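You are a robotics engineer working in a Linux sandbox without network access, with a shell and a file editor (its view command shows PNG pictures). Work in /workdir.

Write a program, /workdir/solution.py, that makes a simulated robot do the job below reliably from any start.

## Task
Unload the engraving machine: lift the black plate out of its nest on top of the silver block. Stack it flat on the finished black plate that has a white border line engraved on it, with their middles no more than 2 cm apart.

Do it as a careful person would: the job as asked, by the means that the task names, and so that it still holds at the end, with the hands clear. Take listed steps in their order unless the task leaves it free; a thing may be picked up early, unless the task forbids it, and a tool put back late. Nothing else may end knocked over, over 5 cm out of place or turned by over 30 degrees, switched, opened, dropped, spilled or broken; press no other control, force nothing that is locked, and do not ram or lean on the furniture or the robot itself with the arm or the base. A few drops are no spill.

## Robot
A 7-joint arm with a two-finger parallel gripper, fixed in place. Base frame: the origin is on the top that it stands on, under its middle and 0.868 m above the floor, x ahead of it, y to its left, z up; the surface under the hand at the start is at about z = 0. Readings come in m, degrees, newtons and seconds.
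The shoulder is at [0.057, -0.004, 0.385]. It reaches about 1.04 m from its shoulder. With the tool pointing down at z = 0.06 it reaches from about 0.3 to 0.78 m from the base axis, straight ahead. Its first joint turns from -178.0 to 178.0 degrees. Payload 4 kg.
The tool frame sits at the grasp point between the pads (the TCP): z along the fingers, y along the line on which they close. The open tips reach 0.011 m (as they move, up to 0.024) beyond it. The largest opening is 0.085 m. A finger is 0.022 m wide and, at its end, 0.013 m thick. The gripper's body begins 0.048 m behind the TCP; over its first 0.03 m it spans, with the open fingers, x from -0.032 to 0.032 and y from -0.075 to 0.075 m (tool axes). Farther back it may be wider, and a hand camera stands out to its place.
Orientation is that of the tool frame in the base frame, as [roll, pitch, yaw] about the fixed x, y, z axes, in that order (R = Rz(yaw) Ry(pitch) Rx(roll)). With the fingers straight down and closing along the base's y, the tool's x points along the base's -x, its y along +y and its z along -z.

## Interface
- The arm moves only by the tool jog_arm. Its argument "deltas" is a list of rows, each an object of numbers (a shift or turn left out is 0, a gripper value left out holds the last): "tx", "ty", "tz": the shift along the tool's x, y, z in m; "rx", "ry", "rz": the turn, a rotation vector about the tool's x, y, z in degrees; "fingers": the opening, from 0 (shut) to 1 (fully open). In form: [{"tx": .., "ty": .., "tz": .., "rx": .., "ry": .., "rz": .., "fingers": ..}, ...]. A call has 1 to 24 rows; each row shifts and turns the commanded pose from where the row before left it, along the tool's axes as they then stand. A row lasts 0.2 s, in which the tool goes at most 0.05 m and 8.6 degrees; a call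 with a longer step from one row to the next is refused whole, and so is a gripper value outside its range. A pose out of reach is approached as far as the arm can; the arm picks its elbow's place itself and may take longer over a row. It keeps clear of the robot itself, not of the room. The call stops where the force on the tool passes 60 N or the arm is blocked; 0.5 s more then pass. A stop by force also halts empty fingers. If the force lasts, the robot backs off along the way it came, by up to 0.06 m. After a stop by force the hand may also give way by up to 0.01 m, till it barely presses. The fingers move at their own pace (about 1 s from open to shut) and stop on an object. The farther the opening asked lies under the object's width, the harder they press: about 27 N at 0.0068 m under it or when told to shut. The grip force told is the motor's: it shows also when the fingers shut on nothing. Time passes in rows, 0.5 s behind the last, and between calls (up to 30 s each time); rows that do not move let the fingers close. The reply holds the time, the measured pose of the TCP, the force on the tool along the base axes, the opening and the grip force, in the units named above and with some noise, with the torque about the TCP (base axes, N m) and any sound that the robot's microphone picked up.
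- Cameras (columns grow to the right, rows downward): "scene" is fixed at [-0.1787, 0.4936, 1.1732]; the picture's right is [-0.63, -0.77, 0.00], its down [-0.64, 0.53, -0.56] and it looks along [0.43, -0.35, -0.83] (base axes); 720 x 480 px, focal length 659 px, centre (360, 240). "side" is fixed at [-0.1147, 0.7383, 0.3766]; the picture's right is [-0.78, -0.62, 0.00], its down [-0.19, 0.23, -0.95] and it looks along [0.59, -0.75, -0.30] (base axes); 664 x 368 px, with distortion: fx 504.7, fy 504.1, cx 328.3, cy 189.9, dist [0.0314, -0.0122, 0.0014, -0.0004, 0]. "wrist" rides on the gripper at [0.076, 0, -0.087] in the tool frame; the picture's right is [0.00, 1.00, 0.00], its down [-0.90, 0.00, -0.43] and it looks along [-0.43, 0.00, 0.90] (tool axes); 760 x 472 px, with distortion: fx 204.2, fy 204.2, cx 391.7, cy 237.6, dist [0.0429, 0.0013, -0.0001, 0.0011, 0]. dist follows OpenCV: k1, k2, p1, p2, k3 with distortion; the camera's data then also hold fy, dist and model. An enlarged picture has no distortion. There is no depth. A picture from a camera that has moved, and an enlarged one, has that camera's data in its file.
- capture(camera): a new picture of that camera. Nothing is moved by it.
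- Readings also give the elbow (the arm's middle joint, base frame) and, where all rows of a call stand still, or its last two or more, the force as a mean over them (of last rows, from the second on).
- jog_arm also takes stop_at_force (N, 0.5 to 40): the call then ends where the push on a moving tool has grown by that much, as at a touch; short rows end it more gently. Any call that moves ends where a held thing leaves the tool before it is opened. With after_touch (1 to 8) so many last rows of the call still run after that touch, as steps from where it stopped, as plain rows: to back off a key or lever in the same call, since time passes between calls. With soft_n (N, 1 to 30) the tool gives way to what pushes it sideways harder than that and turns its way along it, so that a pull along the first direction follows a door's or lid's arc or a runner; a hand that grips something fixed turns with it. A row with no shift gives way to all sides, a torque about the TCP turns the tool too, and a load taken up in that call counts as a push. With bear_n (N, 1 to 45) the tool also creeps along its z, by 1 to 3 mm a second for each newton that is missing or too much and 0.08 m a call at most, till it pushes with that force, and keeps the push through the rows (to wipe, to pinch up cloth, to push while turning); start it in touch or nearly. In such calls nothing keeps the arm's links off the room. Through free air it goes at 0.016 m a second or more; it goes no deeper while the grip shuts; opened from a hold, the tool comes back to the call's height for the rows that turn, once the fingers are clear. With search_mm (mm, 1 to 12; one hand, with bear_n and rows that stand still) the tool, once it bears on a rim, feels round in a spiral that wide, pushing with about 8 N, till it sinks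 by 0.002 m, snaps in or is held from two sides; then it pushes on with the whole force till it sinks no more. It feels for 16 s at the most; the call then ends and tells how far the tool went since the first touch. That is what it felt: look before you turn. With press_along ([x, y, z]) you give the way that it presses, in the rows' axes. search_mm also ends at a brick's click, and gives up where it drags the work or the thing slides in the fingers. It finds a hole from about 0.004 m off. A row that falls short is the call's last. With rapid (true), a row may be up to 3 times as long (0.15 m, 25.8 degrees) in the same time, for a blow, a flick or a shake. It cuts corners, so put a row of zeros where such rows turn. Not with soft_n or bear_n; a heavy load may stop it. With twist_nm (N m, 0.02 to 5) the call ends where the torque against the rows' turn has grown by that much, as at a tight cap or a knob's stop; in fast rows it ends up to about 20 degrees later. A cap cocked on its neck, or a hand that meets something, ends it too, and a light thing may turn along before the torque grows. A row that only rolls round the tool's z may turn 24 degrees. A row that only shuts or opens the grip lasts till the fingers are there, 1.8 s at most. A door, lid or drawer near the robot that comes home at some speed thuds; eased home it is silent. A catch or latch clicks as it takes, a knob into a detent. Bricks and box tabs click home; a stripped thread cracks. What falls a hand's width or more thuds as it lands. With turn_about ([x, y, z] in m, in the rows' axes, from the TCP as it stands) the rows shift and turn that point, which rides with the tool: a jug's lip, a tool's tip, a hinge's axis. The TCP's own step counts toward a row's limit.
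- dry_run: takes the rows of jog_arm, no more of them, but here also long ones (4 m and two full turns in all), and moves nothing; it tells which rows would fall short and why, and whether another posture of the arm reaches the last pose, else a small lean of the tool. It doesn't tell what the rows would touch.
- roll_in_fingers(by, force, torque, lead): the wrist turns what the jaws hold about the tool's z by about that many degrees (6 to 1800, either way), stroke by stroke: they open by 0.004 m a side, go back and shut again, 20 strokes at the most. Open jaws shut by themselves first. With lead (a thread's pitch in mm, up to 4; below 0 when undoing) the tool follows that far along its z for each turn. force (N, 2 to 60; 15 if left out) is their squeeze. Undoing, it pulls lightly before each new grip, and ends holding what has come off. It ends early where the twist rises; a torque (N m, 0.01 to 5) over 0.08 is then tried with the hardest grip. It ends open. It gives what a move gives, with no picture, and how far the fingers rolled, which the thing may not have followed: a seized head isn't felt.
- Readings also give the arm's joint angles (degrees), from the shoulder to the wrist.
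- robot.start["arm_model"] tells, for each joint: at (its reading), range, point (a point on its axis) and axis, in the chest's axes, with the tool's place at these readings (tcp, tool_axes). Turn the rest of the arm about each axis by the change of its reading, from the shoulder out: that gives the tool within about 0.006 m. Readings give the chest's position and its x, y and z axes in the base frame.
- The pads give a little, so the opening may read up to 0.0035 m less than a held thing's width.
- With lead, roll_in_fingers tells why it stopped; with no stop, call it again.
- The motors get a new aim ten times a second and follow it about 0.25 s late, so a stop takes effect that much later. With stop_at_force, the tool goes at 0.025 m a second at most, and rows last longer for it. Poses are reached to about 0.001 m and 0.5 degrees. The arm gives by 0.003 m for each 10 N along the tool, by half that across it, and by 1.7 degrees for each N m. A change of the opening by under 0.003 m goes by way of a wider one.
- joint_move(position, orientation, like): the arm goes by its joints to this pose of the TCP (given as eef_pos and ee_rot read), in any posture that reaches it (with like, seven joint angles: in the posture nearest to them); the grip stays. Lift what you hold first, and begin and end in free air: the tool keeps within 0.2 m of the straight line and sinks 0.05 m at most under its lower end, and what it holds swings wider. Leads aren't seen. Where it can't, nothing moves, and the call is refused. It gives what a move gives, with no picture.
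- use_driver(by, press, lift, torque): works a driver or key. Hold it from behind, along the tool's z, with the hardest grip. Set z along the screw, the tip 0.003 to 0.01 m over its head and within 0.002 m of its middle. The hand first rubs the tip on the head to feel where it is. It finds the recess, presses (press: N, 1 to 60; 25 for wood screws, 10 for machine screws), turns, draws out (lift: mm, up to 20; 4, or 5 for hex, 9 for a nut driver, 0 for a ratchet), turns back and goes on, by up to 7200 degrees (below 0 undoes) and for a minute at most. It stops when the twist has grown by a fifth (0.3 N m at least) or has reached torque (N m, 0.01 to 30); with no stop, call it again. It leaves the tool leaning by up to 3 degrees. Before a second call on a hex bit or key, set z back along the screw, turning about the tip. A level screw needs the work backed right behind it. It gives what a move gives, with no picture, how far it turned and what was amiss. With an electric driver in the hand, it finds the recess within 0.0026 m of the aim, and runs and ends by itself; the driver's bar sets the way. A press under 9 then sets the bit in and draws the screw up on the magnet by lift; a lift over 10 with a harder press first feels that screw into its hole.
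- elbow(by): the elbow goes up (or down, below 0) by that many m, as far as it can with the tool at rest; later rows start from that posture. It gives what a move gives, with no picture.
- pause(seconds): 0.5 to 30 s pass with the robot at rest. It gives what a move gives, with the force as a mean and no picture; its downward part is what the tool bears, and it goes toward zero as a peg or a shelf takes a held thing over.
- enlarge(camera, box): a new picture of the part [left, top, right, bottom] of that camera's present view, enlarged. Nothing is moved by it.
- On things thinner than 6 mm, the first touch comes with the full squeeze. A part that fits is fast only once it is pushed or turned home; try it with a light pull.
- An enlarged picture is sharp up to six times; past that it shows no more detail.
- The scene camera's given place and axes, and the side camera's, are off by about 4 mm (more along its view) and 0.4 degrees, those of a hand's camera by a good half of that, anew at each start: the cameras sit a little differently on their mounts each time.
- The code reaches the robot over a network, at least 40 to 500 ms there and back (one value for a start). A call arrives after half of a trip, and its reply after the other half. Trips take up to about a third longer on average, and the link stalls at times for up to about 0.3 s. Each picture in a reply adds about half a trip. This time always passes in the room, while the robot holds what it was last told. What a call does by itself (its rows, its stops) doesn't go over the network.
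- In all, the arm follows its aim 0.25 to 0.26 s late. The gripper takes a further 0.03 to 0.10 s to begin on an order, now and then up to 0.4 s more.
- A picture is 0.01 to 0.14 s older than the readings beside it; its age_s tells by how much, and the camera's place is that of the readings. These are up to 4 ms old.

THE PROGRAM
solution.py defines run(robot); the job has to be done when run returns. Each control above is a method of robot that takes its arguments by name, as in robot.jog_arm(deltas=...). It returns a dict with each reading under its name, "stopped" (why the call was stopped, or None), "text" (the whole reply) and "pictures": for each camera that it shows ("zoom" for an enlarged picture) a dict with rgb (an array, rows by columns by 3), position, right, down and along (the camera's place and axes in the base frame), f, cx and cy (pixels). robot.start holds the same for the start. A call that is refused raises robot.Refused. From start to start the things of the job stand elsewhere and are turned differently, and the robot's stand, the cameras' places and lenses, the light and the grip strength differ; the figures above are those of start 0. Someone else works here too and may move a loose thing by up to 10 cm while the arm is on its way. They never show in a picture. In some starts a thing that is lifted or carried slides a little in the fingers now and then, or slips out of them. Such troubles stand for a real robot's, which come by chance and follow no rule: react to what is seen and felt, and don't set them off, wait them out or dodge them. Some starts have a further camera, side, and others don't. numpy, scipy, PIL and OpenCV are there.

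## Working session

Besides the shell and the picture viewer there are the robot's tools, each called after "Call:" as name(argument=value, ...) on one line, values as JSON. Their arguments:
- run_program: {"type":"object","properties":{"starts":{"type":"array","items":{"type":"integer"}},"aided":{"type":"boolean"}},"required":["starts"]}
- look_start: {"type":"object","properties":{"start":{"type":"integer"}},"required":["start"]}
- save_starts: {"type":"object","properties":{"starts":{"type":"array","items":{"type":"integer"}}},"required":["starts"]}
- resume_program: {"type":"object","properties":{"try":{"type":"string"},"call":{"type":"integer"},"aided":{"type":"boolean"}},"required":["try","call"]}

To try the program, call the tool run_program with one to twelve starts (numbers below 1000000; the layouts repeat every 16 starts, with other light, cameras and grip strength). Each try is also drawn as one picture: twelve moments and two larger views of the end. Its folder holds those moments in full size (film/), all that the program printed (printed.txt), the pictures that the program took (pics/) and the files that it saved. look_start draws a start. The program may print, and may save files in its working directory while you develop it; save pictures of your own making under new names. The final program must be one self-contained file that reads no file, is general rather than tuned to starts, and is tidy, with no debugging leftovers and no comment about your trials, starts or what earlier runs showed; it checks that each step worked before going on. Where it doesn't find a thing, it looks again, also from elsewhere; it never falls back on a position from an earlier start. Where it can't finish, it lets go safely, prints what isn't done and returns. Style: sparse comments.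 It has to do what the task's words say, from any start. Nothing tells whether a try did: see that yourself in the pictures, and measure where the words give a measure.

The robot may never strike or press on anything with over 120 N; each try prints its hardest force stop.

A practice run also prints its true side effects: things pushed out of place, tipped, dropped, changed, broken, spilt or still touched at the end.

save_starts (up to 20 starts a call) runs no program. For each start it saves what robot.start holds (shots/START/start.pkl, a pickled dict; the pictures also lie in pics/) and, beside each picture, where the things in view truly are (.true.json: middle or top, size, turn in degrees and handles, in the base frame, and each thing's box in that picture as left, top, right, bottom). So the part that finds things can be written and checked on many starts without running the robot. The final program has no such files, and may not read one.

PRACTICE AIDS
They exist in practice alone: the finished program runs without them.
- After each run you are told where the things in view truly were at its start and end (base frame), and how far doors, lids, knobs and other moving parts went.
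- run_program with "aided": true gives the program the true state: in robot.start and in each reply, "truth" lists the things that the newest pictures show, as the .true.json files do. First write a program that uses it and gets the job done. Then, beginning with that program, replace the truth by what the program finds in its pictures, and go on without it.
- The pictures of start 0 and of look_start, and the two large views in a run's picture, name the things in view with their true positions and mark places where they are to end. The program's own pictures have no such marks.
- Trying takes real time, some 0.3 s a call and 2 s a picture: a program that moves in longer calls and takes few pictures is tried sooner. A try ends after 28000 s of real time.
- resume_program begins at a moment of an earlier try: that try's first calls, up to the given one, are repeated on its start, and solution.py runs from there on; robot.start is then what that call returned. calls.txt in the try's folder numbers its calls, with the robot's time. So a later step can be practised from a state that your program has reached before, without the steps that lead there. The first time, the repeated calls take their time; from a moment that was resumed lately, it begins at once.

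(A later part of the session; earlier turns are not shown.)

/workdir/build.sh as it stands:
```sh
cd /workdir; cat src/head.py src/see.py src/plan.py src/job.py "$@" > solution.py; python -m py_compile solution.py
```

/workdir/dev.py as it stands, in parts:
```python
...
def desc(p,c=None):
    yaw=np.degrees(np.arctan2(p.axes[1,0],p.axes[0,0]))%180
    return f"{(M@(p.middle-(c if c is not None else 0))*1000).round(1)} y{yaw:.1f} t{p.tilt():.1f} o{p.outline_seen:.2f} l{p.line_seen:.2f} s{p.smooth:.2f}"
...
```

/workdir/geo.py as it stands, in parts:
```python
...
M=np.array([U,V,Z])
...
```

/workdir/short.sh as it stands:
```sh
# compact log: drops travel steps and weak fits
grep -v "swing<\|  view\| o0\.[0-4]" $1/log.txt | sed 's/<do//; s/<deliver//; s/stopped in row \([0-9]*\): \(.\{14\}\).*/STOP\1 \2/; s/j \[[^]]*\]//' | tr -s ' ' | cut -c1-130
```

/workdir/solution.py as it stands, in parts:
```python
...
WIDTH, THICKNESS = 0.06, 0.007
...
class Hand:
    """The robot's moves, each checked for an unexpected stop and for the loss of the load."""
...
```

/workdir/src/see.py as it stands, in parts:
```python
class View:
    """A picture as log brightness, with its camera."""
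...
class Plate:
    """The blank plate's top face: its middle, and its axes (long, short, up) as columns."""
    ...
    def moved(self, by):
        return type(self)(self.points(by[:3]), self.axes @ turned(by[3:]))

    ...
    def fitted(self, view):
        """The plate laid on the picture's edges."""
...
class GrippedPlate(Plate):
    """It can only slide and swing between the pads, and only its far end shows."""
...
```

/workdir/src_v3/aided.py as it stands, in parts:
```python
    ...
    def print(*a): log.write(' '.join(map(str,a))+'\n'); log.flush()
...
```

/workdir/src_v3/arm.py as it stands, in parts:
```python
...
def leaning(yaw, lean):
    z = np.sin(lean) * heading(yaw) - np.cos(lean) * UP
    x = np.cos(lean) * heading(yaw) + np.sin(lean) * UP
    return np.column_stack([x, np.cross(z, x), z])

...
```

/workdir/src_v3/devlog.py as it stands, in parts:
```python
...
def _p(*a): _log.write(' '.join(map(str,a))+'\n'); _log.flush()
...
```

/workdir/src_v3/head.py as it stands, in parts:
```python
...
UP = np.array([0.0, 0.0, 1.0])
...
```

View /workdir/m3015.png

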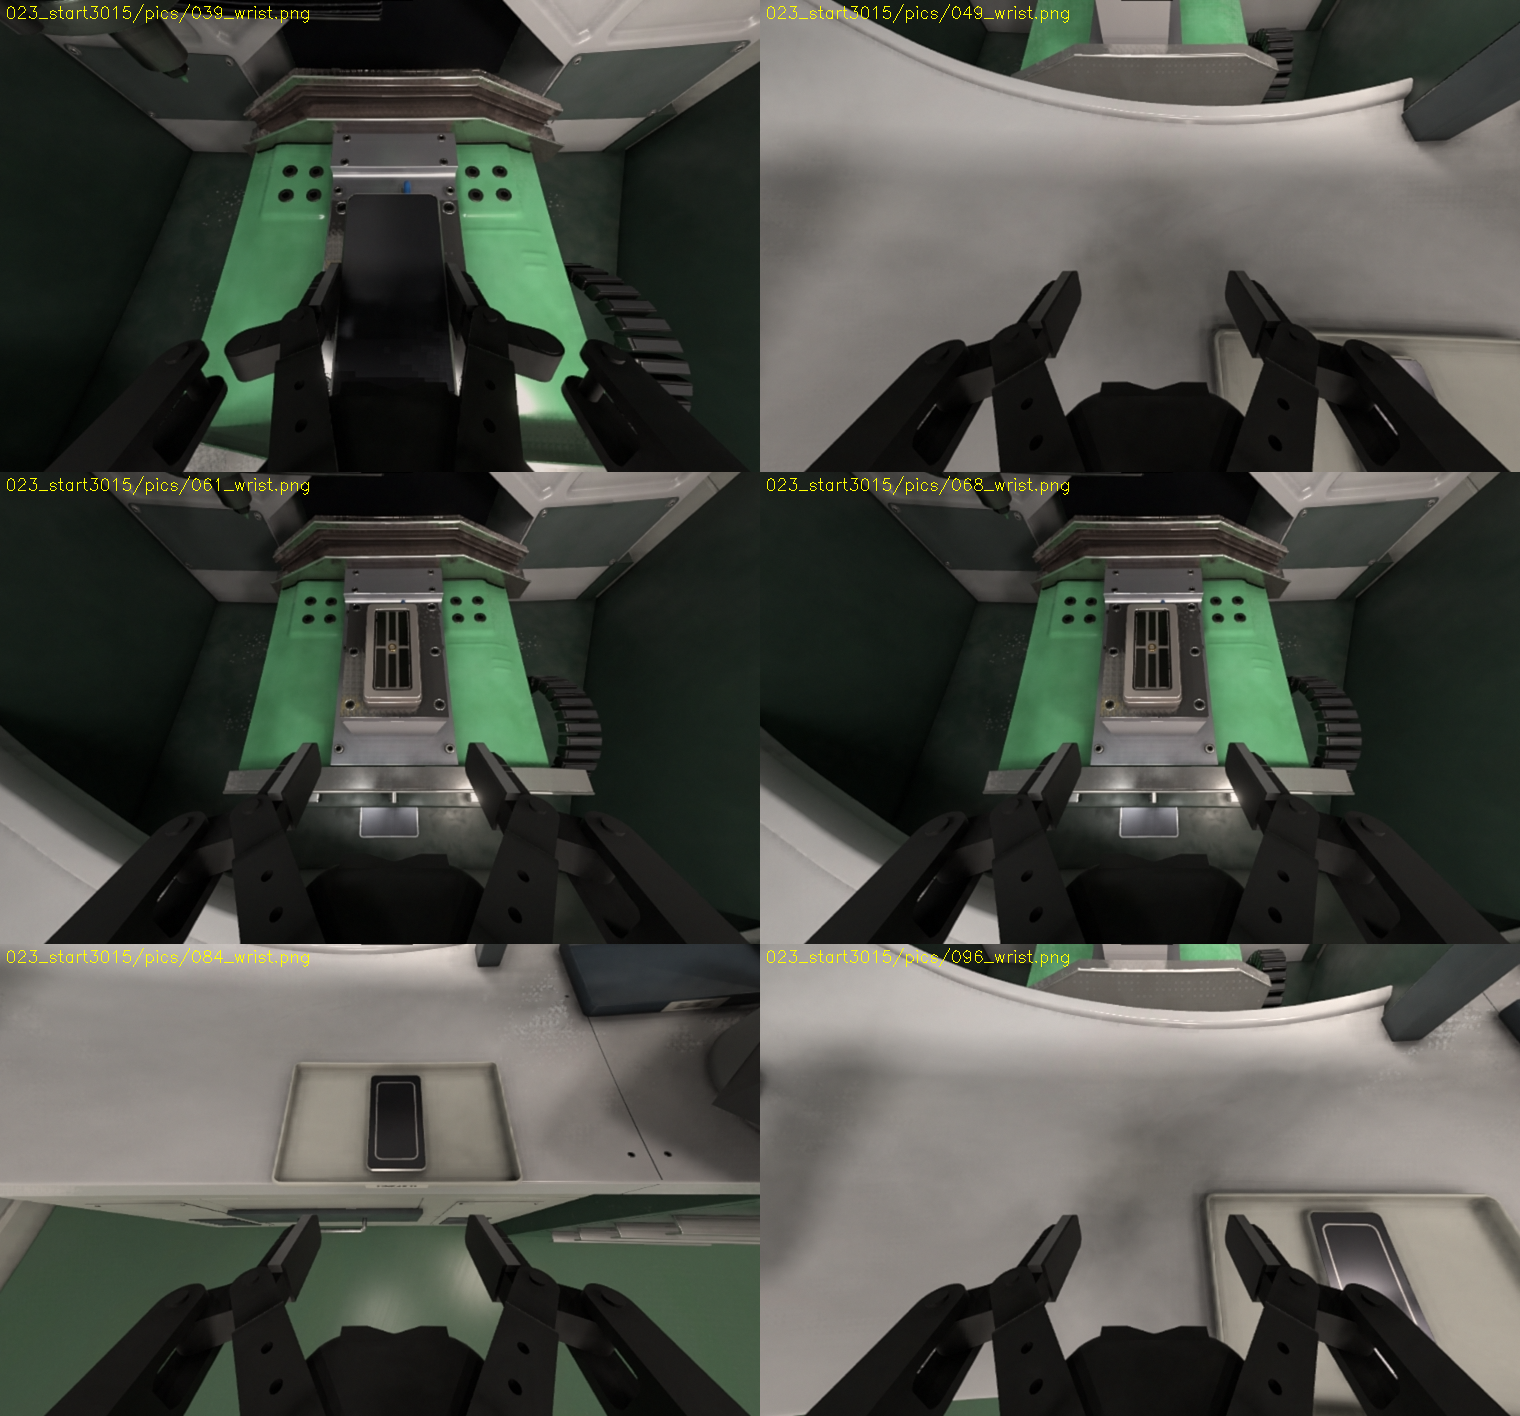

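```bash
cd /workdir; cp solution.py final_v3.py; cat > src/devtext.py <<'EOF'
_check2=Hand.check
def _c2(self,r,may_stop=False):
    if self.loaded and (r['stopped'] or not abs(r['gripper_width']-WIDTH)<0.005): _p('TEXT',' | '.join(l for l in r['text'].split('\n') if not l.startswith(('chest','joint','elbow','truth')))[:700])
    return _check2(self,r,may_stop)
Hand.check=_c2
EOF
sh build.sh src/devlog.py src/devtext.py; for s in 100 111; do sh short.sh runs/018_start$s | sed -n 5,32p | grep -A6 -B3 'leave_machine\|lift' | head -16; echo; done
```

```text
51.3 jog<pick [-3.4 0.6 61. ] gap75@4 F [-0.1 -0.8 -0.9] w 0.085 0.0 
52.1 jog<pick [-4.1 0.3 57.9] gap75@4 F [ 0.3 -0.1 0.2] w 0.085 0.2 
53.5 fingers<pick [-4.2 -0.1 58.1] gap75@4 F [ 0.3 -0.3 -0.7] w 0.0601 21.3 
55.1 touch<lift<pick [-3.9 -0.1 78.3] gap67@0 F [ 0.8 -0.2 -1.2] w 0.0601 22.0 
 TRUE black plate [ 0. 0. 72.] -135.0 0
 gripped [ 1.6 0.2 74.4] y135.3 t0.3 o0.57 l0.06 s0.93 guess [ 2. -0. 76.3]
57.9 jog<leave_machine [-164.5 3. 79.9] gap101@10 F [-0.6 -0.4 0.7] w 0.047 0.2 STOP8 the held thing
 TRUE black plate [-46.7 -0. 53. ] -135.0 2
60.4 fingers<find_blank [-162.3 0.4 79.4] gap102@10 F [ 0.4 -0.4 -0.2] w 0.0853 0.1 
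61.7 jog<travel<face [-162.1 0.8 114.6] gap73@0 F [-0.1 0.6 0.2] w 0.0853 0.1 
 fit Pla [-46.1 0.3 54.9] y135.1 t2.0 o0.81 l0.00 s1.00
 fit Pla [-46.1 0.4 55. ] y135.1 t2.1 o0.72 l0.00 s1.00
 fit Fal [-46.1 0.3 54.8] y135.1 t2.0 o0.83 l0.00 s1.00

54.3 jog<pick [-6.8 -0.6 60.6] gap74@4 F [-1. 0.8 0. ] w 0.0852 0.1 
55.2 jog<pick [-6.7 -0.6 58. ] gap75@4 F [-0.4 0.5 -0.4] w 0.0852 0.1 
56.5 fingers<pick [-6.8 -0. 58.5] gap75@4 F [0.9 1.2 0.5] w 0.0598 30.9 
58.0 touch<lift<pick [-6.6 -0.6 78.3] gap69@0 F [0.1 0.5 0. ] w 0.0604 0.0 
 TRUE black plate [-0. -1.4 54. ] -135.0 3
60.1 touch<put_down<lift [-7. -0.5 78.6] gap69@0 F [0.6 0.3 1. ] w 0.0477 0.3 STOP1 the held thing
 TRUE black plate [-0. -7.1 54. ] -135.0 3
62.7 fingers<find_blank [-6.9 -0.3 78.6] gap69@0 F [-0.4 -0.3 1.3] w 0.085 0.0 
64.2 jog<travel<face [ -6.7 -0.1 115.5] gap37@0 F [0.1 0.4 0.1] w 0.085 0.0 
 fit Pla [-1.6 -7.2 56.9] y134.4 t2.9 o0.89 l0.00 s1.00
 fit Pla [-1.6 -7.3 56.8] y134.4 t2.9 o0.89 l0.00 s1.00
70.5 fingers<feel_face<pick [-126.6 -0. 115.2] gap61@0 F [-0. 0.1 0.1] w 0.0125 0.0 
```

Call:
run_program(starts=[203,3015,3014,200], aided=true)

```text
start 203: the program ran to its end; ended at 184 s after 142 calls; force stops 0; side effects: none; picture: runs/024_start203/film.png
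truly, at the start (base frame, m): black plate middle [0.79, -0.017, 0.053], turned -135.0 degrees; engraved plate middle [0.306, 0.278, 0.008], turned -135.0 degrees; outfeed tray middle [0.306, 0.278, 0.007], turned -135.0 degrees; pendant handwheel middle [0.602, 0.578, 0.197], turned to -0.0 degrees (shut 0.0, open 360.0)
truly, at the end (base frame, m): black plate middle [0.304, 0.279, 0.015], turned -135.0 degrees; engraved plate middle [0.307, 0.277, 0.008], turned -135.0 degrees; outfeed tray middle [0.306, 0.278, 0.007], turned -135.0 degrees
truly, parts that move: pendant handwheel turns from 0 (shut) to 360 (open) degrees: -0 at the start, -0 to -0 on the way, -0 at the end; axis knob turns from 0 (shut) to -135 (open) degrees: -0 at the start, -0 to -0 on the way, -0 at the end; step knob turns from 0 (shut) to -90 (open) degrees: -0 at the start, -0 to -0 on the way, -0 at the end; machine table slides from 0 (shut) to 228 (open) mm: 0 at the start, 0 to 0 on the way, 0 at the end; spindle nose turns from 0 (shut) to 360 (open) degrees: 0 at the start, 0 to 0 on the way, 0 at the end; spindle head slides from 0 (shut) to 60 (open) mm: -0 at the start, -0 to -0 on the way, -0 at the end; head carriage slides from 0 (shut) to 220 (open) mm: 0 at the start, 0 to 0 on the way, 0 at the end
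Trying again: the plate did not come up with the fingers
Trying again: the plate slipped in the fingers
Trying again: the plate did not come up with the fingers
Trying again: the plate did not come up with the fingers
Done: the plate lies on the finished plate.

start 3015: the program ran to its end; ended at 107 s after 62 calls; force stops 0; side effects: none; picture: runs/024_start3015/film.png
truly, at the start (base frame, m): black plate middle [0.861, 0.053, 0.053], turned -135.0 degrees; engraved plate middle [0.297, 0.339, 0.008], turned -135.0 degrees; infeed tray middle [0.205, -0.078, 0.007], turned -135.0 degrees; buffer tray middle [0.29, -0.262, 0.007], turned -135.0 degrees; program dial middle [0.436, -0.436, 0.205], turned to 0.0 degrees (shut 0.0, open -120.0); start button middle [0.447, -0.433, 0.1], slid to -0.0 (shut 0.0, open 0.004)
truly, at the end (base frame, m): black plate middle [0.296, 0.34, 0.015], turned -136.0 degrees; engraved plate middle [0.296, 0.338, 0.008], turned -135.0 degrees; outfeed tray middle [0.297, 0.339, 0.007], turned -135.0 degrees
truly, parts that move: program dial turns from 0 (shut) to -120 (open) degrees: 0 at the start, 0 to 0 on the way, 0 at the end; start button slides from 0 (shut) to 4 (open) mm: -0 at the start, -0 to -0 on the way, -0 at the end; feed dial turns from 0 (shut) to -120 (open) degrees: -60 at the start, -60 to -60 on the way, -60 at the end; vacuum switch turns from 0 (shut) to -60 (open) degrees: 0 at the start, 0 to 0 on the way, 0 at the end; pendant handwheel turns from 0 (shut) to 360 (open) degrees: -0 at the start, -0 to -0 on the way, -0 at the end; axis knob turns from 0 (shut) to -135 (open) degrees: -0 at the start, -0 to -0 on the way, -0 at the end; step knob turns from 0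 (shut) to -90 (open) degrees: -0 at the start, -0 to -0 on the way, -0 at the end; machine table slides from 0 (shut) to 228 (open) mm: 0 at the start, 0 to 0 on the way, 0 at the end
Done: the plate lies on the finished plate.

start 3014: the program ran to its end; ended at 86 s after 60 calls; force stops 0; side effects: none; picture: runs/024_start3014/film.png
truly, at the start (base frame, m): black plate middle [0.826, 0.018, 0.053], turned -135.0 degrees; engraved plate middle [0.321, 0.245, 0.008], turned -135.0 degrees; infeed tray middle [0.229, -0.172, 0.007], turned -135.0 degrees; program dial middle [0.401, -0.471, 0.205], turned to 0.0 degrees (shut 0.0, open -120.0); buffer tray middle [0.314, -0.356, 0.007], turned -135.0 degrees; start button middle [0.412, -0.468, 0.1], slid to -0.0 (shut 0.0, open 0.004); feed dial middle [0.333, -0.538, 0.205], turned to -60.0 degrees (shut 0.0, open -120.0); hold button middle [0.373, -0.507, 0.1], slid to -0.0 (shut 0.0, open 0.004); reset button middle [0.334, -0.546, 0.1], slid to -0.0 (shut 0.0, open 0.004)
truly, at the end (base frame, m): black plate middle [0.318, 0.244, 0.015], turned -136.0 degrees; engraved plate middle [0.321, 0.244, 0.008], turned -135.0 degrees; outfeed tray middle [0.321, 0.245, 0.007], turned -135.0 degrees
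truly, parts that move: program dial turns from 0 (shut) to -120 (open) degrees: 0 at the start, 0 to 0 on the way, 0 at the end; start button slides from 0 (shut) to 4 (open) mm: -0 at the start, -0 to -0 on the way, -0 at the end; feed dial turns from 0 (shut) to -120 (open) degrees: -60 at the start, -60 to -60 on the way, -60 at the end; hold button slides from 0 (shut) to 4 (open) mm: -0 at the start, -0 to -0 on the way, -0 at the end; reset button slides from 0 (shut) to 4 (open) mm: -0 at the start, -0 to -0 on the way, -0 at the end; pendant handwheel turns from 0 (shut) to 360 (open) degrees: -0 at the start, -0 to -0 on the way, -0 at the end; axis knob turns from 0 (shut) to -135 (open) degrees: -0 at the start, -0 to -0 on the way, -0 at the end; step knob turns from 0 (shut) to -90 (open) degrees: -0 at the start, -0 to -0 on the way, -0 at the end
Done: the plate lies on the finished plate.

start 200: the program ran to its end; ended at 87 s after 62 calls; force stops 0; side effects: none; picture: runs/024_start200/film.png
truly, at the start (base frame, m): black plate middle [0.861, 0.124, 0.053], turned -135.0 degrees; engraved plate middle [0.355, 0.397, 0.008], turned -135.0 degrees; outfeed tray middle [0.355, 0.397, 0.007], turned -135.0 degrees
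truly, at the end (base frame, m): black plate middle [0.353, 0.395, 0.015], turned -135.0 degrees; engraved plate middle [0.355, 0.398, 0.008], turned -135.0 degrees; outfeed tray middle [0.355, 0.397, 0.007], turned -135.0 degrees
truly, parts that move: pendant handwheel turns from 0 (shut) to 360 (open) degrees: -0 at the start, -0 to -0 on the way, -0 at the end; axis knob turns from 0 (shut) to -135 (open) degrees: -0 at the start, -0 to -0 on the way, -0 at the end; step knob turns from 0 (shut) to -90 (open) degrees: -0 at the start, -0 to -0 on the way, -0 at the end; machine table slides from 0 (shut) to 228 (open) mm: 0 at the start, 0 to 0 on the way, -0 at the end; spindle head slides from 0 (shut) to 60 (open) mm: -0 at the start, -0 to -0 on the way, -0 at the end; spindle nose turns from 0 (shut) to 360 (open) degrees: 0 at the start, 0 to 0 on the way, 0 at the end
Done: the plate lies on the finished plate.
```

```bash
cd /workdir; sh short.sh runs/024_start203 | grep -v "^ fit" | cut -c1-150; grep TEXT runs/024_start203/log.txt
```

```text
 TRUE black plate [ 0. 0. 53.] -135.0 0
 TRUE engraved plate [-550.8 -133.6 8. ] -135.0 0
25.8 _c2<fingers<find_blank [-429.6 -85.4 149.9] gap45@10 F [-0.8 -0.3 0.2] w 0.0853 0.0 
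40.5 _c2<jog<straddle [-2.9 1.6 74.2] gap72@0 F [-0. 0.3 -1.2] w 0.0853 0.0 
45.8 _c2<touch<straddle [-3. 1.9 47.6] gap76@4 F [0.8 0.4 0.5] w 0.0853 0.1 STOP24 the force on t
46.8 _c2<jog<straddle [-3. 0. 55.9] gap76@4 F [-0.6 0.7 -0.4] w 0.0853 0.1 
48.4 _c2<jog<pick [-2.9 2.3 56.6] gap76@4 F [-1.1 0.1 0.1] w 0.0853 0.1 
49.8 _c2<fingers<pick [-2.5 -0. 56.8] gap75@4 F [-2.8 -3.1 1.1] w 0.06 31.8 
51.4 _c2<touch<lift [-3.5 2.8 76.2] gap73@0 F [ 1.2 -0.2 0.1] w 0.06 31.3 
 TRUE black plate [ 0. 2.8 55. ] -135.0 3
 gripped [ 0.2 4.2 58.8] y135.6 t1.8 o0.83 l0.00 s1.00 guess [ 1.5 2.8 74.8]
TEXT time: 53.5 | eef_pos: [0.7895, -0.0121, 0.0751] | ee_rot: [179.8, -45.2, -44.7] | contact_force: [-0.8, -0.6, 0.4] | moment: 
53.5 _c2<touch<put_down [-3.8 3.1 75.1] gap74@0 F [-0.1 -1. 0.4] w 0.06 31.9 STOP4 the force on t
 TRUE black plate [ 0. 2.8 54. ] -135.0 3
54.4 _c2<jog<put_down [-3.7 3.3 75.2] gap73@0 F [-2.3 -0.3 -1.3] w 0.06 32.0 
55.6 _c2<fingers<put_down [-2.4 2.7 77.1] gap71@0 F [ 0.4 0.1 -0.4] w 0.0852 0.1 
57.2 _c2<jog<put_down [ -3. 1.8 118.3] gap36@0 F [-0.2 -0.1 0.2] w 0.0852 0.1 
58.0 _c2<fingers<find_blank [ -2.8 1.6 117.9] gap37@0 F [ 0.7 -0.4 0.4] w 0.0852 0.0 
67.3 _c2<jog<straddle [-2.8 2.6 73.7] gap76@0 F [-0.8 0.1 0.4] w 0.0852 0.0 
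72.4 _c2<touch<straddle [-2.2 1.1 49.9] gap75@4 F [-0.6 0.2 0.5] w 0.0852 0.1 STOP22 the force on t
73.2 _c2<jog<straddle [-2.4 2.1 59.9] gap76@4 F [-0.1 -0.4 -0.1] w 0.0852 0.1 
74.2 _c2<jog<pick [-1.6 2.1 59.9] gap74@4 F [-0.1 0.1 0.6] w 0.0852 0.0 
75.4 _c2<fingers<pick [-1.7 0.6 60. ] gap75@4 F [-2.6 -2.9 1.3] w 0.0599 31.9 
 TRUE black plate [ 0.7 0.7 54. ] -135.0 3
TEXT time: 77.2 | eef_pos: [0.7889, -0.0143, 0.08] | ee_rot: [179.9, -45.0, -45.1] | contact_force: [-2.3, -0.1, 1.0] | moment: [-
77.2 _c2<touch<lift [-2.7 1.1 80. ] gap63@0 F [-1.6 -1.7 1. ] w 0.0484 0.5 
 TRUE black plate [ 0. 7.1 55. ] -134.0 3
79.7 _c2<fingers<find_blank [-3.1 1.1 79. ] gap64@0 F [ 0.3 0.3 -0.5] w 0.0853 0.1 
81.1 _c2<jog<travel [ -1.3 0.2 115.2] gap33@0 F [0.7 0.7 0.5] w 0.0853 0.0 
89.6 _c2<jog<straddle [-2.3 0.9 73.9] gap77@4 F [-0.1 -0.7 -0.4] w 0.0853 0.0 
94.8 _c2<touch<straddle [-2.2 0.6 50. ] gap77@4 F [ 0.4 -0.9 1.3] w 0.0853 0.1 STOP23 the force on t
95.8 _c2<jog<straddle [-3. 1.1 59.9] gap78@4 F [-0.8 -0.4 -0.1] w 0.0853 0.1 
97.4 _c2<jog<pick [-2.7 0.7 59.6] gap76@4 F [-0.8 -0. -0.8] w 0.0853 0.0 
98.8 _c2<fingers<pick [-3.3 0.6 60.2] gap76@4 F [-2.8 -0.8 2.7] w 0.06 31.3 
 TRUE black plate [ 0.7 0.7 54. ] -136.0 3
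TEXT time: 100.2 | eef_pos: [0.7879, -0.0145, 0.061] | ee_rot: [179.8, -45.0, -45.0] | contact_force: [0.2, -0.5, -1.2] | moment: 
100.2 _c2<touch<lift [-3.3 0.3 61. ] gap76@4 F [ 0.5 -0.2 -1.2] w 0.06 31.8 STOP4 the force on t
 TRUE black plate [ 0.7 0.7 55. ] -135.0 3
 gripped [ 0.7 2.1 59.5] y135.2 t1.5 o0.86 l0.03 s1.00 guess [ 2.4 0.3 58.1]
TEXT time: 101.9 | eef_pos: [0.7878, -0.0144, 0.0605] | ee_rot: [179.8, -45.1, -45.0] | contact_force: [-1.4, -1.4, 0.6] | moment:
101.9 _c2<touch<put_down [-3.4 0.3 60.5] gap76@4 F [-0. -2. 0.6] w 0.06 31.8 STOP2 the force on t
 TRUE black plate [ 0.7 0.7 54. ] -135.0 2
102.7 _c2<jog<put_down [-3.4 0.3 60.6] gap76@4 F [ 1.3 -0.8 -1.5] w 0.06 31.7 
 TRUE black plate [ 0.7 0.7 54. ] -135.0 3
103.9 _c2<fingers<put_down [-4. 1.3 61.8] gap77@4 F [-0.3 0. 0.5] w 0.0851 0.1 
105.4 _c2<jog<put_down [ -3.6 -0.1 101. ] gap47@0 F [-0.4 0.1 0.8] w 0.0851 0.1 
106.2 _c2<fingers<find_blank [ -3.7 0.1 100.9] gap48@0 F [-0.1 -0.4 0.3] w 0.0851 0.2 
115.8 _c2<jog<straddle [22.8 0.9 73.4] gap50@4 F [ 0.1 -0.1 0.3] w 0.0851 0.1 
121.3 _c2<touch<straddle [22.9 1.8 47.5] gap49@4 F [-0.6 -0.9 1.1] w 0.0851 0.2 STOP24 the force on t
122.3 _c2<jog<straddle [23. 0.5 56.5] gap50@4 F [ 0.5 0.2 -0.1] w 0.0851 0.1 
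123.2 _c2<jog<pick [23.1 1.9 56.7] gap49@4 F [-0.1 -0.3 0.3] w 0.0851 0.1 
124.7 _c2<fingers<pick [23.4 0.4 57. ] gap49@4 F [-0.3 -1.6 0.5] w 0.06 31.9 
126.8 _c2<touch<lift [22.6 1.3 76.7] gap50@4 F [ 0. 0.4 -0.4] w 0.06 31.1 
 TRUE black plate [ 0.7 0.7 57. ] -135.0 3
 gripped [ 1.3 2.2 58. ] y136.1 t3.5 o0.89 l0.00 s1.00 guess [ 1.8 1.3 76. ]
TEXT time: 129.3 | eef_pos: [0.8062, -0.0327, 0.0739] | ee_rot: [-179.6, -44.8, -45.4] | contact_force: [-0.3, 0.1, -0.4] | moment
129.3 _c2<touch<put_down [22.6 0.4 73.9] gap50@4 F [-0.3 -0.1 -0.4] w 0.06 31.7 STOP6 the force on t
 TRUE black plate [ 0.7 0.7 54. ] -135.0 3
130.1 _c2<jog<put_down [22.4 0.2 74.2] gap50@4 F [-0.1 0.6 -1.7] w 0.06 31.6 
 TRUE black plate [ 0. 0. 54.] -135.0 3
131.3 _c2<fingers<put_down [23.2 1. 74.1] gap50@4 F [-0.6 -0.3 -0.3] w 0.0852 0.1 
 TRUE black plate [ 0.7 0.7 54. ] -135.0 3
132.9 _c2<jog<put_down [ 23.2 2.3 114. ] gap32@0 F [-0. -0.4 0.2] w 0.0852 0.0 
133.7 _c2<fingers<find_blank [ 22.8 2.3 114. ] gap33@0 F [1.6 0.8 0.7] w 0.0852 0.1 
142.2 _c2<jog<straddle [-26.3 1.8 73.2] gap83@0 F [ 1. 0.6 -0.2] w 0.0852 0.0 
147.6 _c2<touch<straddle [-27.3 1.6 47.6] gap100@4 F [-1.6 -0.4 1.3] w 0.0852 0.3 STOP24 the force on t
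148.6 _c2<jog<straddle [-26.1 1.5 57.9] gap93@0 F [ 0.1 -0.1 0.4] w 0.0852 0.0 
149.4 _c2<jog<pick [-26.9 1.3 58.2] gap92@0 F [-0.1 0.1 -0.1] w 0.0852 0.1 
150.6 _c2<fingers<pick [-27.1 0.2 58.1] gap92@0 F [-1.1 -2.5 1.2] w 0.06 31.4 
152.2 _c2<touch<lift [-26.5 1.3 77.7] gap75@0 F [-0.3 0. -0.9] w 0.06 31.6 
 TRUE black plate [ 1.4 1.4 74. ] -135.0 3
 gripped [ 3.2 2.8 76.9] y135.8 t1.7 o0.86 l0.08 s1.00 guess [ 3.1 1.3 75.8]
155.8 _c2<jog<leave_machine [-350.8 2.1 76.5] gap48@10 F [-0.1 -0.4 -0.5] w 0.06 32.3 
 TRUE black plate [-323.1 2.1 71. ] -135.0 3
 TRUE black plate [-391. -3.5 67. ] -135.0 3
 TRUE black plate [-461. -8.5 63. ] -135.0 3
 TRUE black plate [-528.2 -13.4 60. ] -135.0 3
 TRUE black plate [-596.1 -19.1 56. ] -135.0 3
 TRUE black plate [-574.2 -76.4 55. ] -135.0 3
 TRUE black plate [-551.5 -132.9 55. ] -135.0 3
 gripped [-548.7 -132. 57.7] y135.4 t3.9 o1.00 l0.00 s1.00 guess [-549.1 -133.1 58.3]
169.4 _c2<jog<place [-579.2 -132.4 42.8] gap54@10 F [-1.1 0.5 -1.5] w 0.06 32.1 
 TRUE black plate [-552.3 -132.2 39. ] -135.0 2
170.2 _c2<jog<place [-579.5 -133.8 41.7] gap53@10 F [ 0.5 -0.2 -0.7] w 0.06 31.7 
 TRUE black plate [-552.3 -133.6 38. ] -135.0 2
TEXT time: 174.4 | eef_pos: [0.2857, 0.2977, 0.0306] | ee_rot: [-179.8, -48.3, -45.3] | contact_force: [1.1, -0.3, -0.1] | moment:
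174.4 _c2<touch<put_down [-579.1 -134.1 30.6] gap48@10 F [ 1. 0.6 -0.1] w 0.06 31.8 STOP18 the force on t
 TRUE black plate [-551.5 -134.4 25. ] -135.0 2
 TRUE engraved plate [-550.1 -134.4 8. ] -135.0 0
175.2 _c2<jog<put_down [-578.6 -133.6 31.7] gap48@10 F [ 0.1 0.4 -1.3] w 0.06 31.8 
 TRUE black plate [-550.8 -133.6 26. ] -135.0 2
 TRUE engraved plate [-549.4 -133.6 8. ] -135.0 0
176.4 _c2<fingers<put_down [-578.8 -133.6 32.2] gap48@10 F [ 0.4 0.5 -0.1] w 0.085 0.0 
 TRUE black plate [-553. -134.4 15. ] -135.0 0
177.8 _c2<jog<put_down [-579.8 -134.5 72.8] gap48@10 F [-1.1 -0.1 0.3] w 0.085 0.0 
178.6 _c2<fingers<find_blank [-579.8 -134.6 72.4] gap48@10 F [ 1.2 -0.4 -0.5] w 0.085 0.0 
TEXT time: 53.5 | eef_pos: [0.7895, -0.0121, 0.0751] | ee_rot: [179.8, -45.2, -44.7] | contact_force: [-0.8, -0.6, 0.4] | moment: [0.09, 0.06, -0.03] | gripper_width: 0.06 | grasp_force: 31.9 | stopped in row 4: the force on the tool changed by as much as was asked; the commanded pose now lies on the row's line, as far along as the tool got
TEXT time: 77.2 | eef_pos: [0.7889, -0.0143, 0.08] | ee_rot: [179.9, -45.0, -45.1] | contact_force: [-2.3, -0.1, 1.0] | moment: [-0.01, 0.03, -0.03] | gripper_width: 0.0484 | grasp_force: 0.5
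TEXT time: 100.2 | eef_pos: [0.7879, -0.0145, 0.061] | ee_rot: [179.8, -45.0, -45.0] | contact_force: [0.2, -0.5, -1.2] | moment: [0.0, 0.06, -0.01] | gripper_width: 0.06 | grasp_force: 31.8 | stopped in row 4: the force on the tool changed by as much as was asked; the commanded pose now lies on the row's line, as far along as the tool got
TEXT time: 101.9 | eef_pos: [0.7878, -0.0144, 0.0605] | ee_rot: [179.8, -45.1, -45.0] | contact_force: [-1.4, -1.4, 0.6] | moment: [-0.03, 0.01, 0.0] | gripper_width: 0.06 | grasp_force: 31.8 | stopped in row 2: the force on the tool changed by as much as was asked; the commanded pose now lies on the row's line, as far along as the tool got
TEXT time: 129.3 | eef_pos: [0.8062, -0.0327, 0.0739] | ee_rot: [-179.6, -44.8, -45.4] | contact_force: [-0.3, 0.1, -0.4] | moment: [-0.02, -0.03, -0.01] | gripper_width: 0.06 | grasp_force: 31.7 | stopped in row 6: the force on the tool changed by as much as was asked; the commanded pose now lies on the row's line, as far along as the tool got
TEXT time: 174.4 | eef_pos: [0.2857, 0.2977, 0.0306] | ee_rot: [-179.8, -48.3, -45.3] | contact_force: [1.1, -0.3, -0.1] | moment: [0.0, 0.03, -0.01] | gripper_width: 0.06 | grasp_force: 31.8 | stopped in row 18: the force on the tool changed by as much as was asked; the commanded pose now lies on the row's line, as far along as the tool got
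```

```bash
cd /workdir; cat dev.py | head -40; cat src/devresume.py; ls runs/023_start3015/ ; cat runs/023_start3015/pics/040_zoom.json | head -c 900; echo; cat runs/023_start3015/pics/039_wrist.json | head -c 900; echo; grep -h "gripped" runs/01[789]_*/log.txt runs/02[014]_*/log.txt | grep -v "\[-[3-6][0-9][0-9]" | tr -s ' ' | head -70
```

```text
import time,glob
from geo import *
for f in ('head','see','plan','job'): exec(open(f'/workdir/src/{f}.py').read())
def desc(p,c=None):
    yaw=np.degrees(np.arctan2(p.axes[1,0],p.axes[0,0]))%180
    return f"{(M@(p.middle-(c if c is not None else 0))*1000).round(1)} y{yaw:.1f} t{p.tilt():.1f} o{p.outline_seen:.2f} l{p.line_seen:.2f} s{p.smooth:.2f}"
def draw(pic,plates,name):
    im=pic['rgb'][:,:,::-1].copy(); v=View(pic)
    for p in plates:
        for q in v.project(p.points(p.OUTLINE[0])): cv2.circle(im,tuple(int(round(a-.5)) for a in np.clip(q,-99,9999)),1,(0,0,255),-1)
    cv2.imwrite(name,im)


def _nest(self):
    v=(_M@self.hand.pose()[0])[1]*1000
    n,f=min([([570.9,495.7,55.4],[20.8,341.3,9.6]),([571.2,545.3,53.9],[20.9,398.5,9.2]),([569.8,593,55.4],[30.9,447.8,11])],key=lambda a:abs(a[0][1]-v))
    _S['f']=FinishedPlate(_M.T@f/1000,_M.T); _S['o']=_M.T@n/1000*[1,1,0]
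    return Plate(_M.T@n/1000,_M.T)
Job.find_nest=_nest
def _front(self):
    self.finished=_S['f']; self.set_machine=lambda p:None; self.eyes.fixed=['scene','side']
Job.come_to_front=_front
_find=Eyes.find
def _fi(self,*a,**k):
    if not _S.get('skip'): _S['skip']=1; return None
    return _find(self,*a,**k)
Eyes.find=_fi
_arm=Arm.__init__
def _ai(self,start):
    _arm(self,start); m=start['arm_model']; _p('model',m['at'],start['joint angles'],m['tcp'],m['tool_axes'])
    if np.abs(np.array(m['at'])-start['joint angles']).max()>1:
        self.tcp=np.array(m['tcp'])+start['chest position']; self.rot=np.array(m['tool_axes']).T
        self.hand=np.linalg.norm(self.tcp-self.points[5])
Arm.__init__=_ai
calls.txt
film
film.png
pics
printed.txt
solution.py
{"position": [0.8515, 0.0637, 0.193], "right": [-0.7049, -0.7093, 0.0011], "down": [-0.6686, 0.6638, -0.3351], "along": [0.237, -0.2369, -0.9422], "f": 316.1, "cx": 380.1, "cy": 135.9, "age_s": 0.028}
{"position": [0.8515, 0.0636, 0.1931], "right": [-0.7049, -0.7093, 0.001], "down": [-0.6685, 0.6639, -0.3351], "along": [0.237, -0.2368, -0.9422], "f": 204.2, "cx": 391.7, "cy": 237.6, "fy": 204.2, "dist": [0.0429, 0.0013, -0.0001, 0.0011, 0], "model": "radial", "age_s": 0.028}
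 gripped [-0.9 -7.5 74.6] y135.0 t0.5 o0.52 l0.05 s0.92 guess [-1.1 -3.9 74.6]
 gripped [ 0.2 -3.2 73.4] y134.9 t0.1 o0.60 l0.02 s0.94 guess [ 1.2 -1.9 73.3]
 gripped [-0.8 -2.4 75.8] y135.5 t1.8 o0.54 l0.05 s0.94 guess [ 1.6 -1.9 73.9]
 gripped [ 1.1 -3.1 78.3] y135.3 t1.1 o0.57 l0.06 s0.91 guess [ 2.3 -1.7 76.3]
 gripped [ 0.1 -1.7 78.8] y135.0 t0.8 o0.63 l0.04 s0.94 guess [ 0.7 -0.5 78.8]
 gripped [ 1.6 0.2 74.4] y135.3 t0.3 o0.57 l0.06 s0.93 guess [ 2. -0. 76.3]
 gripped [-47.7 -0.3 75.3] y135.5 t3.3 o0.52 l0.04 s0.90 guess [-46.2 -0.4 75.5]
 gripped [ 2.5 0.3 75.2] y135.1 t0.3 o0.60 l0.14 s0.91 guess [ 3.2 0.6 76.1]
 gripped [21.4 -4.7 68.5] y134.8 t1.1 o0.54 l0.12 s0.96 guess [ 3.6 -3. 73.3]
 gripped [-2.1 6.9 77.3] y135.2 t0.2 o0.60 l0.04 s0.92 guess [-1.9 3.1 75.7]
 gripped [ 4. 3.6 74. ] y134.1 t3.2 o0.46 l0.02 s0.92 guess [-0.6 3. 76.8]
 gripped [ 1.3 0.5 75.4] y135.5 t1.5 o0.57 l0.07 s0.94 guess [ 3.6 -0.5 77.1]
 gripped [ 0.4 6.7 73.8] y135.2 t0.6 o0.56 l0.10 s0.93 guess [ 2.1 3.3 75. ]
 gripped [ 5.3 -1.1 70.4] y134.5 t2.3 o0.55 l0.05 s0.94 guess [ 3.5 -0.8 76.1]
 gripped [-1.7 0.7 72.1] y135.9 t1.9 o0.57 l0.09 s0.94 guess [ 1.2 0.8 76. ]
 gripped [-0.4 -8.5 74. ] y135.1 t0.4 o0.57 l0.04 s0.93 guess [-0.3 -4.2 75.3]
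 gripped [ 3.2 0.7 73.3] y135.2 t0.2 o0.54 l0.04 s0.90 guess [ 3.4 0.6 77.3]
 gripped [-0.6 -5.1 50.1] y133.8 t3.8 o0.46 l0.13 s0.99 guess [-1.5 -0.6 75.9]
 gripped [ 8.9 0.8 77.1] y135.2 t2.1 o0.55 l0.22 s0.98 guess [-1. 0.7 76.3]
 gripped [ 1.8 1. 71.5] y134.9 t0.2 o0.59 l0.03 s0.92 guess [ 2. 0.9 75.9]
 gripped [ 0.2 -4.6 78.1] y135.0 t0.3 o0.61 l0.03 s0.92 guess [ 1.1 -2.8 75.3]
 gripped [ 1.5 5.5 77. ] y135.2 t0.3 o0.58 l0.03 s0.94 guess [ 1.5 2.3 76.5]
 gripped [-4. -0.8 72.9] y135.4 t0.2 o0.53 l0.02 s0.92 guess [-3.1 -0.5 75.7]
 gripped [ 0. 3.6 70.5] y135.4 t1.9 o0.53 l0.04 s0.91 guess [ 2.3 2. 75.2]
 gripped [-2. -1.6 72.2] y135.1 t1.3 o0.58 l0.03 s0.94 guess [-0.1 -1.5 75.5]
 gripped [ 1.7 7.8 76.7] y135.5 t0.3 o0.57 l0.06 s0.93 guess [ 2.3 4.3 77.3]
 gripped [ 0. 5.2 75.6] y135.0 t0.2 o0.55 l0.01 s0.90 guess [ 1.5 1.5 76.1]
 gripped [-1.4 -2.2 74. ] y134.9 t0.1 o0.59 l0.05 s0.95 guess [-1.2 -0.6 74.7]
 gripped [ 1.6 1.5 80.5] y135.1 t0.3 o0.62 l0.04 s0.91 guess [ 2.9 0.2 76.7]
 gripped [ 0.5 -2.3 62.9] y134.8 t2.5 o0.92 l0.04 s1.00 guess [ 0.8 -0.7 61.1]
 gripped [ 0.5 -3.5 80.3] y134.9 t1.4 o0.87 l0.00 s1.00 guess [ 0.6 -1.6 79.9]
 gripped [-11.8 -4.7 81. ] y134.7 t0.8 o0.85 l0.07 s1.00 guess [-14.3 -3.1 79.6]
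 gripped [ 1.2 -2.1 78.4] y135.0 t0.7 o0.84 l0.04 s1.00 guess [ 1.5 -0.7 77.3]
 gripped [10.6 -1.1 80.9] y134.3 t5.4 o0.93 l0.03 s1.00 guess [ 7.3 -0.8 79.4]
 gripped [ 1.7 6.4 78.1] y135.2 t1.6 o0.86 l0.03 s1.00 guess [ 2.1 3.5 77.1]
 gripped [-40.7 8.8 91.3] y134.4 t53.1 o0.77 l0.00 s0.84 guess [-37.9 5.7 90.7]
 gripped [-1.8 1.4 72.9] y135.5 t0.6 o0.86 l0.03 s1.00 guess [-1.5 1.3 72.3]
 gripped [ 2. 1.6 73.7] y135.0 t0.4 o0.87 l0.02 s1.00 guess [ 4.4 -0.4 71.1]
 gripped [-53.4 2.8 74.2] y134.8 t1.7 o0.90 l0.01 s1.00 guess [-50.8 1.1 72.3]
 gripped [-0.2 0.4 75.6] y134.6 t3.5 o0.90 l0.07 s1.00 guess [ 0.1 -0.1 71.6]
 gripped [ -1.7 -44.7 60.8] y129.0 t30.2 o1.00 l0.10 s1.00 guess [ 0. -44.8 61.3]
 gripped [-0.2 7.4 76.6] y135.4 t1.1 o0.85 l0.08 s1.00 guess [ 0.5 3.6 76. ]
 gripped [ 2.2 2.5 79.3] y135.0 t1.7 o0.89 l0.05 s1.00 guess [ 2.4 2.1 78.2]
 gripped [ 1.6 -1.3 76.2] y134.7 t1.5 o0.79 l0.07 s1.00 guess [ 2. -1. 75.2]
 gripped [-0.2 -0.7 79.7] y134.1 t5.7 o0.91 l0.03 s1.00 guess [-1.4 -0.1 75.7]
 gripped [ 1. -0.1 56.9] y134.9 t1.4 o0.86 l0.01 s1.00 guess [ 1.1 -0.3 55.5]
 gripped [ 1.3 -1. 75. ] y135.1 t0.8 o0.86 l0.01 s1.00 guess [ 1.9 -0.7 74.8]
 gripped [-23.5 0.8 76.8] y134.9 t0.5 o0.85 l0.10 s1.00 guess [-25.7 0.7 75.4]
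 gripped [ 0.5 -1.1 71.5] y135.1 t0.7 o0.87 l0.02 s1.00 guess [ 1.3 -0.6 70.9]
 gripped [-1.5 8.3 75.3] y135.3 t0.9 o0.87 l0.06 s1.00 guess [-0.6 4.5 75. ]
 gripped [-0.2 5.1 75.5] y134.9 t0.6 o0.89 l0.07 s1.00 guess [ 0.3 2. 74.4]
 gripped [ 0.4 -2.7 76. ] y135.1 t1.7 o0.88 l0.03 s1.00 guess [ 0.7 -1.1 74.4]
 gripped [-1.7 -1.5 77.2] y135.5 t0.7 o0.82 l0.05 s1.00 guess [-2.1 -1.1 79.1]
 gripped [ 0.2 4.2 58.8] y135.6 t1.8 o0.83 l0.00 s1.00 guess [ 1.5 2.8 74.8]
 gripped [ 0.7 2.1 59.5] y135.2 t1.5 o0.86 l0.03 s1.00 guess [ 2.4 0.3 58.1]
 gripped [ 1.3 2.2 58. ] y136.1 t3.5 o0.89 l0.00 s1.00 guess [ 1.8 1.3 76. ]
 gripped [ 3.2 2.8 76.9] y135.8 t1.7 o0.86 l0.08 s1.00 guess [ 3.1 1.3 75.8]
 gripped [-1.3 -2.2 74.3] y134.8 t1.4 o0.90 l0.04 s1.00 guess [-1. -2. 72.9]
 gripped [-1. 0.6 75.6] y135.2 t1.0 o0.87 l0.04 s1.00 guess [-1. 1. 75.4]
```

```bash
cd /workdir; cat > sink.py <<'EOF'
import sys,json,glob,os
from dev import *
def load(f):
    p=json.load(open(f[:-4]+'.json')); p['rgb']=cv2.imread(f)[:,:,::-1]; return p
for d in sorted(glob.glob('runs/02[23]_*')):
    ws=sorted(glob.glob(d+'/pics/*_wrist.png'))
    # first wrist picture that is in the machine and low: the one after the lift
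    out=[]
    cams=[(f,json.load(open(f[:-4]+'.json'))) for f in ws]
    for i,(f,c) in enumerate(cams):
        if i>=2 and (M@np.array(c['position']))[0]-(M@np.array(cams[i-1][1]['position']))[0]>0.09 and abs(c['position'][2]-0.192)<0.008:
            prev=cams[i-1][0]; n=int(os.path.basename(prev)[:3])
            z0=sorted(g for g in glob.glob(d+'/pics/*_zoom.png') if int(os.path.basename(g)[:3])>n)[0]
            n=int(os.path.basename(f)[:3])
            z1=sorted(g for g in glob.glob(d+'/pics/*_zoom.png') if int(os.path.basename(g)[:3])>n)[0]
            cp=np.array(c['position']); R=leaning(M.T); tcp=cp-R@[0.076,0,-0.087]
            g=Plate(tcp+M.T@[0.005,0,0]+UP*-0.002,M.T)
            v0=View(load(z0)); b=Plate(g.middle*[1,1,0]+UP*0.056,M.T).fitted(v0)
            v=View(load(z1)); gg=GrippedPlate(b.middle*[1,1,0]+UP*(b.middle[2]+0.02),M.T)
            fits=[gg.moved(np.array([0,0,-s,0,w,0])).fitted(v) for s,w in [(0,0),(0.005,-0.3),(0.005,0.3),(0.018,0)]]
            p=max(fits,key=lambda q:q.outline_seen)
            print(os.path.basename(d),'before',desc(b,b.middle*[1,1,0])[:22],'| after',desc(p,b.middle*[1,1,0]),'tcp',(M@(tcp-b.middle*[1,1,0])*1000).round(1))
            break
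EOF
python sink.py
```

```text
022_start200 before [ 0.   0.  58.7] y134. | after [ 1.3 -1.2 77.2] y135.2 t1.1 o0.77 l0.07 s1.00 tcp [-5.6 -1.  77.4]
022_start201 before [ 0.   0.  56.2] y135. | after [ 0.8 -1.2 79.1] y134.5 t4.0 o0.88 l0.03 s1.00 tcp [-4.9 -0.3 77.4]
022_start202 before [ 0.   0.  48.4] y135. | after [ 1.4  2.9 68.8] y135.3 t1.1 o0.92 l0.12 s1.00 tcp [-4.8  2.  75.3]
022_start203 before [ 0.   0.  55.1] y135. | after [-1.2  3.4 75.9] y135.2 t0.7 o0.89 l0.07 s1.00 tcp [-5.4  1.5 76.7]
022_start204 before [ 0.   0.  54.8] y134. | after [-0.6  3.  75.4] y135.1 t0.2 o0.85 l0.07 s1.00 tcp [-5.3  1.1 77.2]
022_start205 before [ 0.   0.  49.5] y135. | after [-1.9 -2.1 69.3] y135.4 t1.2 o0.84 l0.03 s1.00 tcp [-4.  -1.6 75.7]
022_start206 before [ 0.   0.  58.2] y135. | after [-3.4 -1.  80.4] y135.3 t0.6 o0.82 l0.07 s1.00 tcp [-5.6 -0.6 78.7]
022_start207 before [ 0.   0.  52.2] y134. | after [-1.3 -0.2 74.4] y135.1 t0.3 o0.83 l0.05 s1.00 tcp [-6.4  0.9 77. ]
022_start208 before [ 0.   0.  55.9] y134. | after [-0.3 -0.9 76.9] y134.5 t2.0 o0.86 l0.06 s1.00 tcp [-6.4 -0.3 78.3]
022_start209 before [ 0.   0.  56.5] y134. | after [-2.6  1.6 78.8] y134.7 t1.5 o0.89 l0.03 s1.00 tcp [-5.8  1.  78.3]
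022_start210 before [ 0.  0. 54.] y135.0 t | after [-0.9  0.1 74.7] y135.3 t0.8 o0.84 l0.04 s1.00 tcp [-5.4  0.5 76.8]
022_start211 before [ 0.   0.  55.7] y134. | after [-3.1  0.  77.5] y135.3 t0.7 o0.82 l0.10 s1.00 tcp [-5.9  0.7 77.7]
023_start3012 before [ 0.   0.  59.8] y134. | after [-1.1  2.5 80.1] y134.9 t1.0 o0.87 l0.04 s1.00 tcp [-5.3 -0.7 78.2]
023_start3013 before [ 0.  0. 60.] y134.8 t | after [ 0.4  0.1 81. ] y134.7 t1.2 o0.90 l0.07 s1.00 tcp [-5.2  0.5 78.4]
023_start3014 before [ 0.   0.  54.1] y135. | after [-1.2 -1.9 74.2] y134.9 t0.4 o0.89 l0.03 s1.00 tcp [-6.5 -0.9 78.5]
023_start3015 before [ 0.   0.  55.9] y135. | after [-0.9 -0.2 76.9] y135.2 t1.0 o0.91 l0.01 s1.00 tcp [-5.9  0.6 77.8]
023_start3016 before [ 0.   0.  59.7] y134. | after [ 0.2  5.1 76.8] y135.5 t1.4 o0.87 l0.07 s1.00 tcp [-4.9  2.3 77.9]
023_start3017 before [ 0.   0.  53.5] y134. | after [ 0.1 -0.7 74.2] y135.0 t1.2 o0.89 l0.07 s1.00 tcp [-4.3 -0.5 77. ]
023_start3018 before [ 0.   0.  58.8] y134. | after [-2.9  0.8 79.6] y135.2 t1.3 o0.84 l0.07 s1.00 tcp [-3.8 -0.6 78.8]
023_start3019 before [ 0.   0.  53.4] y135. | after [-0.  -1.6 74.3] y134.8 t2.7 o0.87 l0.11 s1.00 tcp [-5.2  0.3 76.7]
023_start3020 before [ 0.   0.  56.7] y134. | after [ 1.6 -1.8 76.4] y134.8 t1.4 o0.88 l0.06 s1.00 tcp [-5.3  0.1 78.4]
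023_start3021 before [ 0.   0.  55.4] y135. | after [ 0.6  1.1 76.7] y135.1 t1.5 o0.87 l0.05 s1.00 tcp [-2.9 -0.  78. ]
023_start3022 before [ 0.   0.  56.7] y134. | after [-0.5 -0.  76.7] y134.9 t0.6 o0.86 l0.03 s1.00 tcp [-5.1 -0.5 77.8]
023_start3023 before [ 0.   0.  53.9] y134. | after [-0.2  4.5 74.1] y135.0 t0.6 o0.82 l0.05 s1.00 tcp [-5.6  1.5 76.5]
```

```bash
cd /workdir; grep -n "4[5-9]\.[0-9] s\|5[01]\.[0-9] s\|9[5-9]\.[0-9] s" runs/024_start203/calls.txt; d=runs/022_start203/pics; python - <<'EOF'
import cv2,glob
d='/workdir/runs/022_start203/pics/'
a=cv2.imread(d+'064_zoom.png'); b=cv2.imread('/workdir/runs/022_start203/pics/023_zoom.png')
print(a.shape,b.shape)
import numpy as np
g=lambda x:(255*(x/255.)**0.6).astype('uint8')
cv2.imwrite('/workdir/nest.png',np.hstack([g(a),g(b)]))
EOF
```

```text
24:24 45.8 s jog_arm
25:25 46.8 s jog_arm
26:26 48.4 s jog_arm
27:27 49.8 s jog_arm
28:28 51.4 s jog_arm
29:29 51.5 s capture
30:30 51.7 s enlarge
63:63 95.8 s jog_arm
64:64 97.4 s jog_arm
65:65 98.8 s jog_arm
106:106 147.6 s jog_arm
107:107 148.6 s jog_arm
108:108 149.4 s jog_arm
109:109 150.6 s jog_arm
(473, 760, 3) (473, 760, 3)
```

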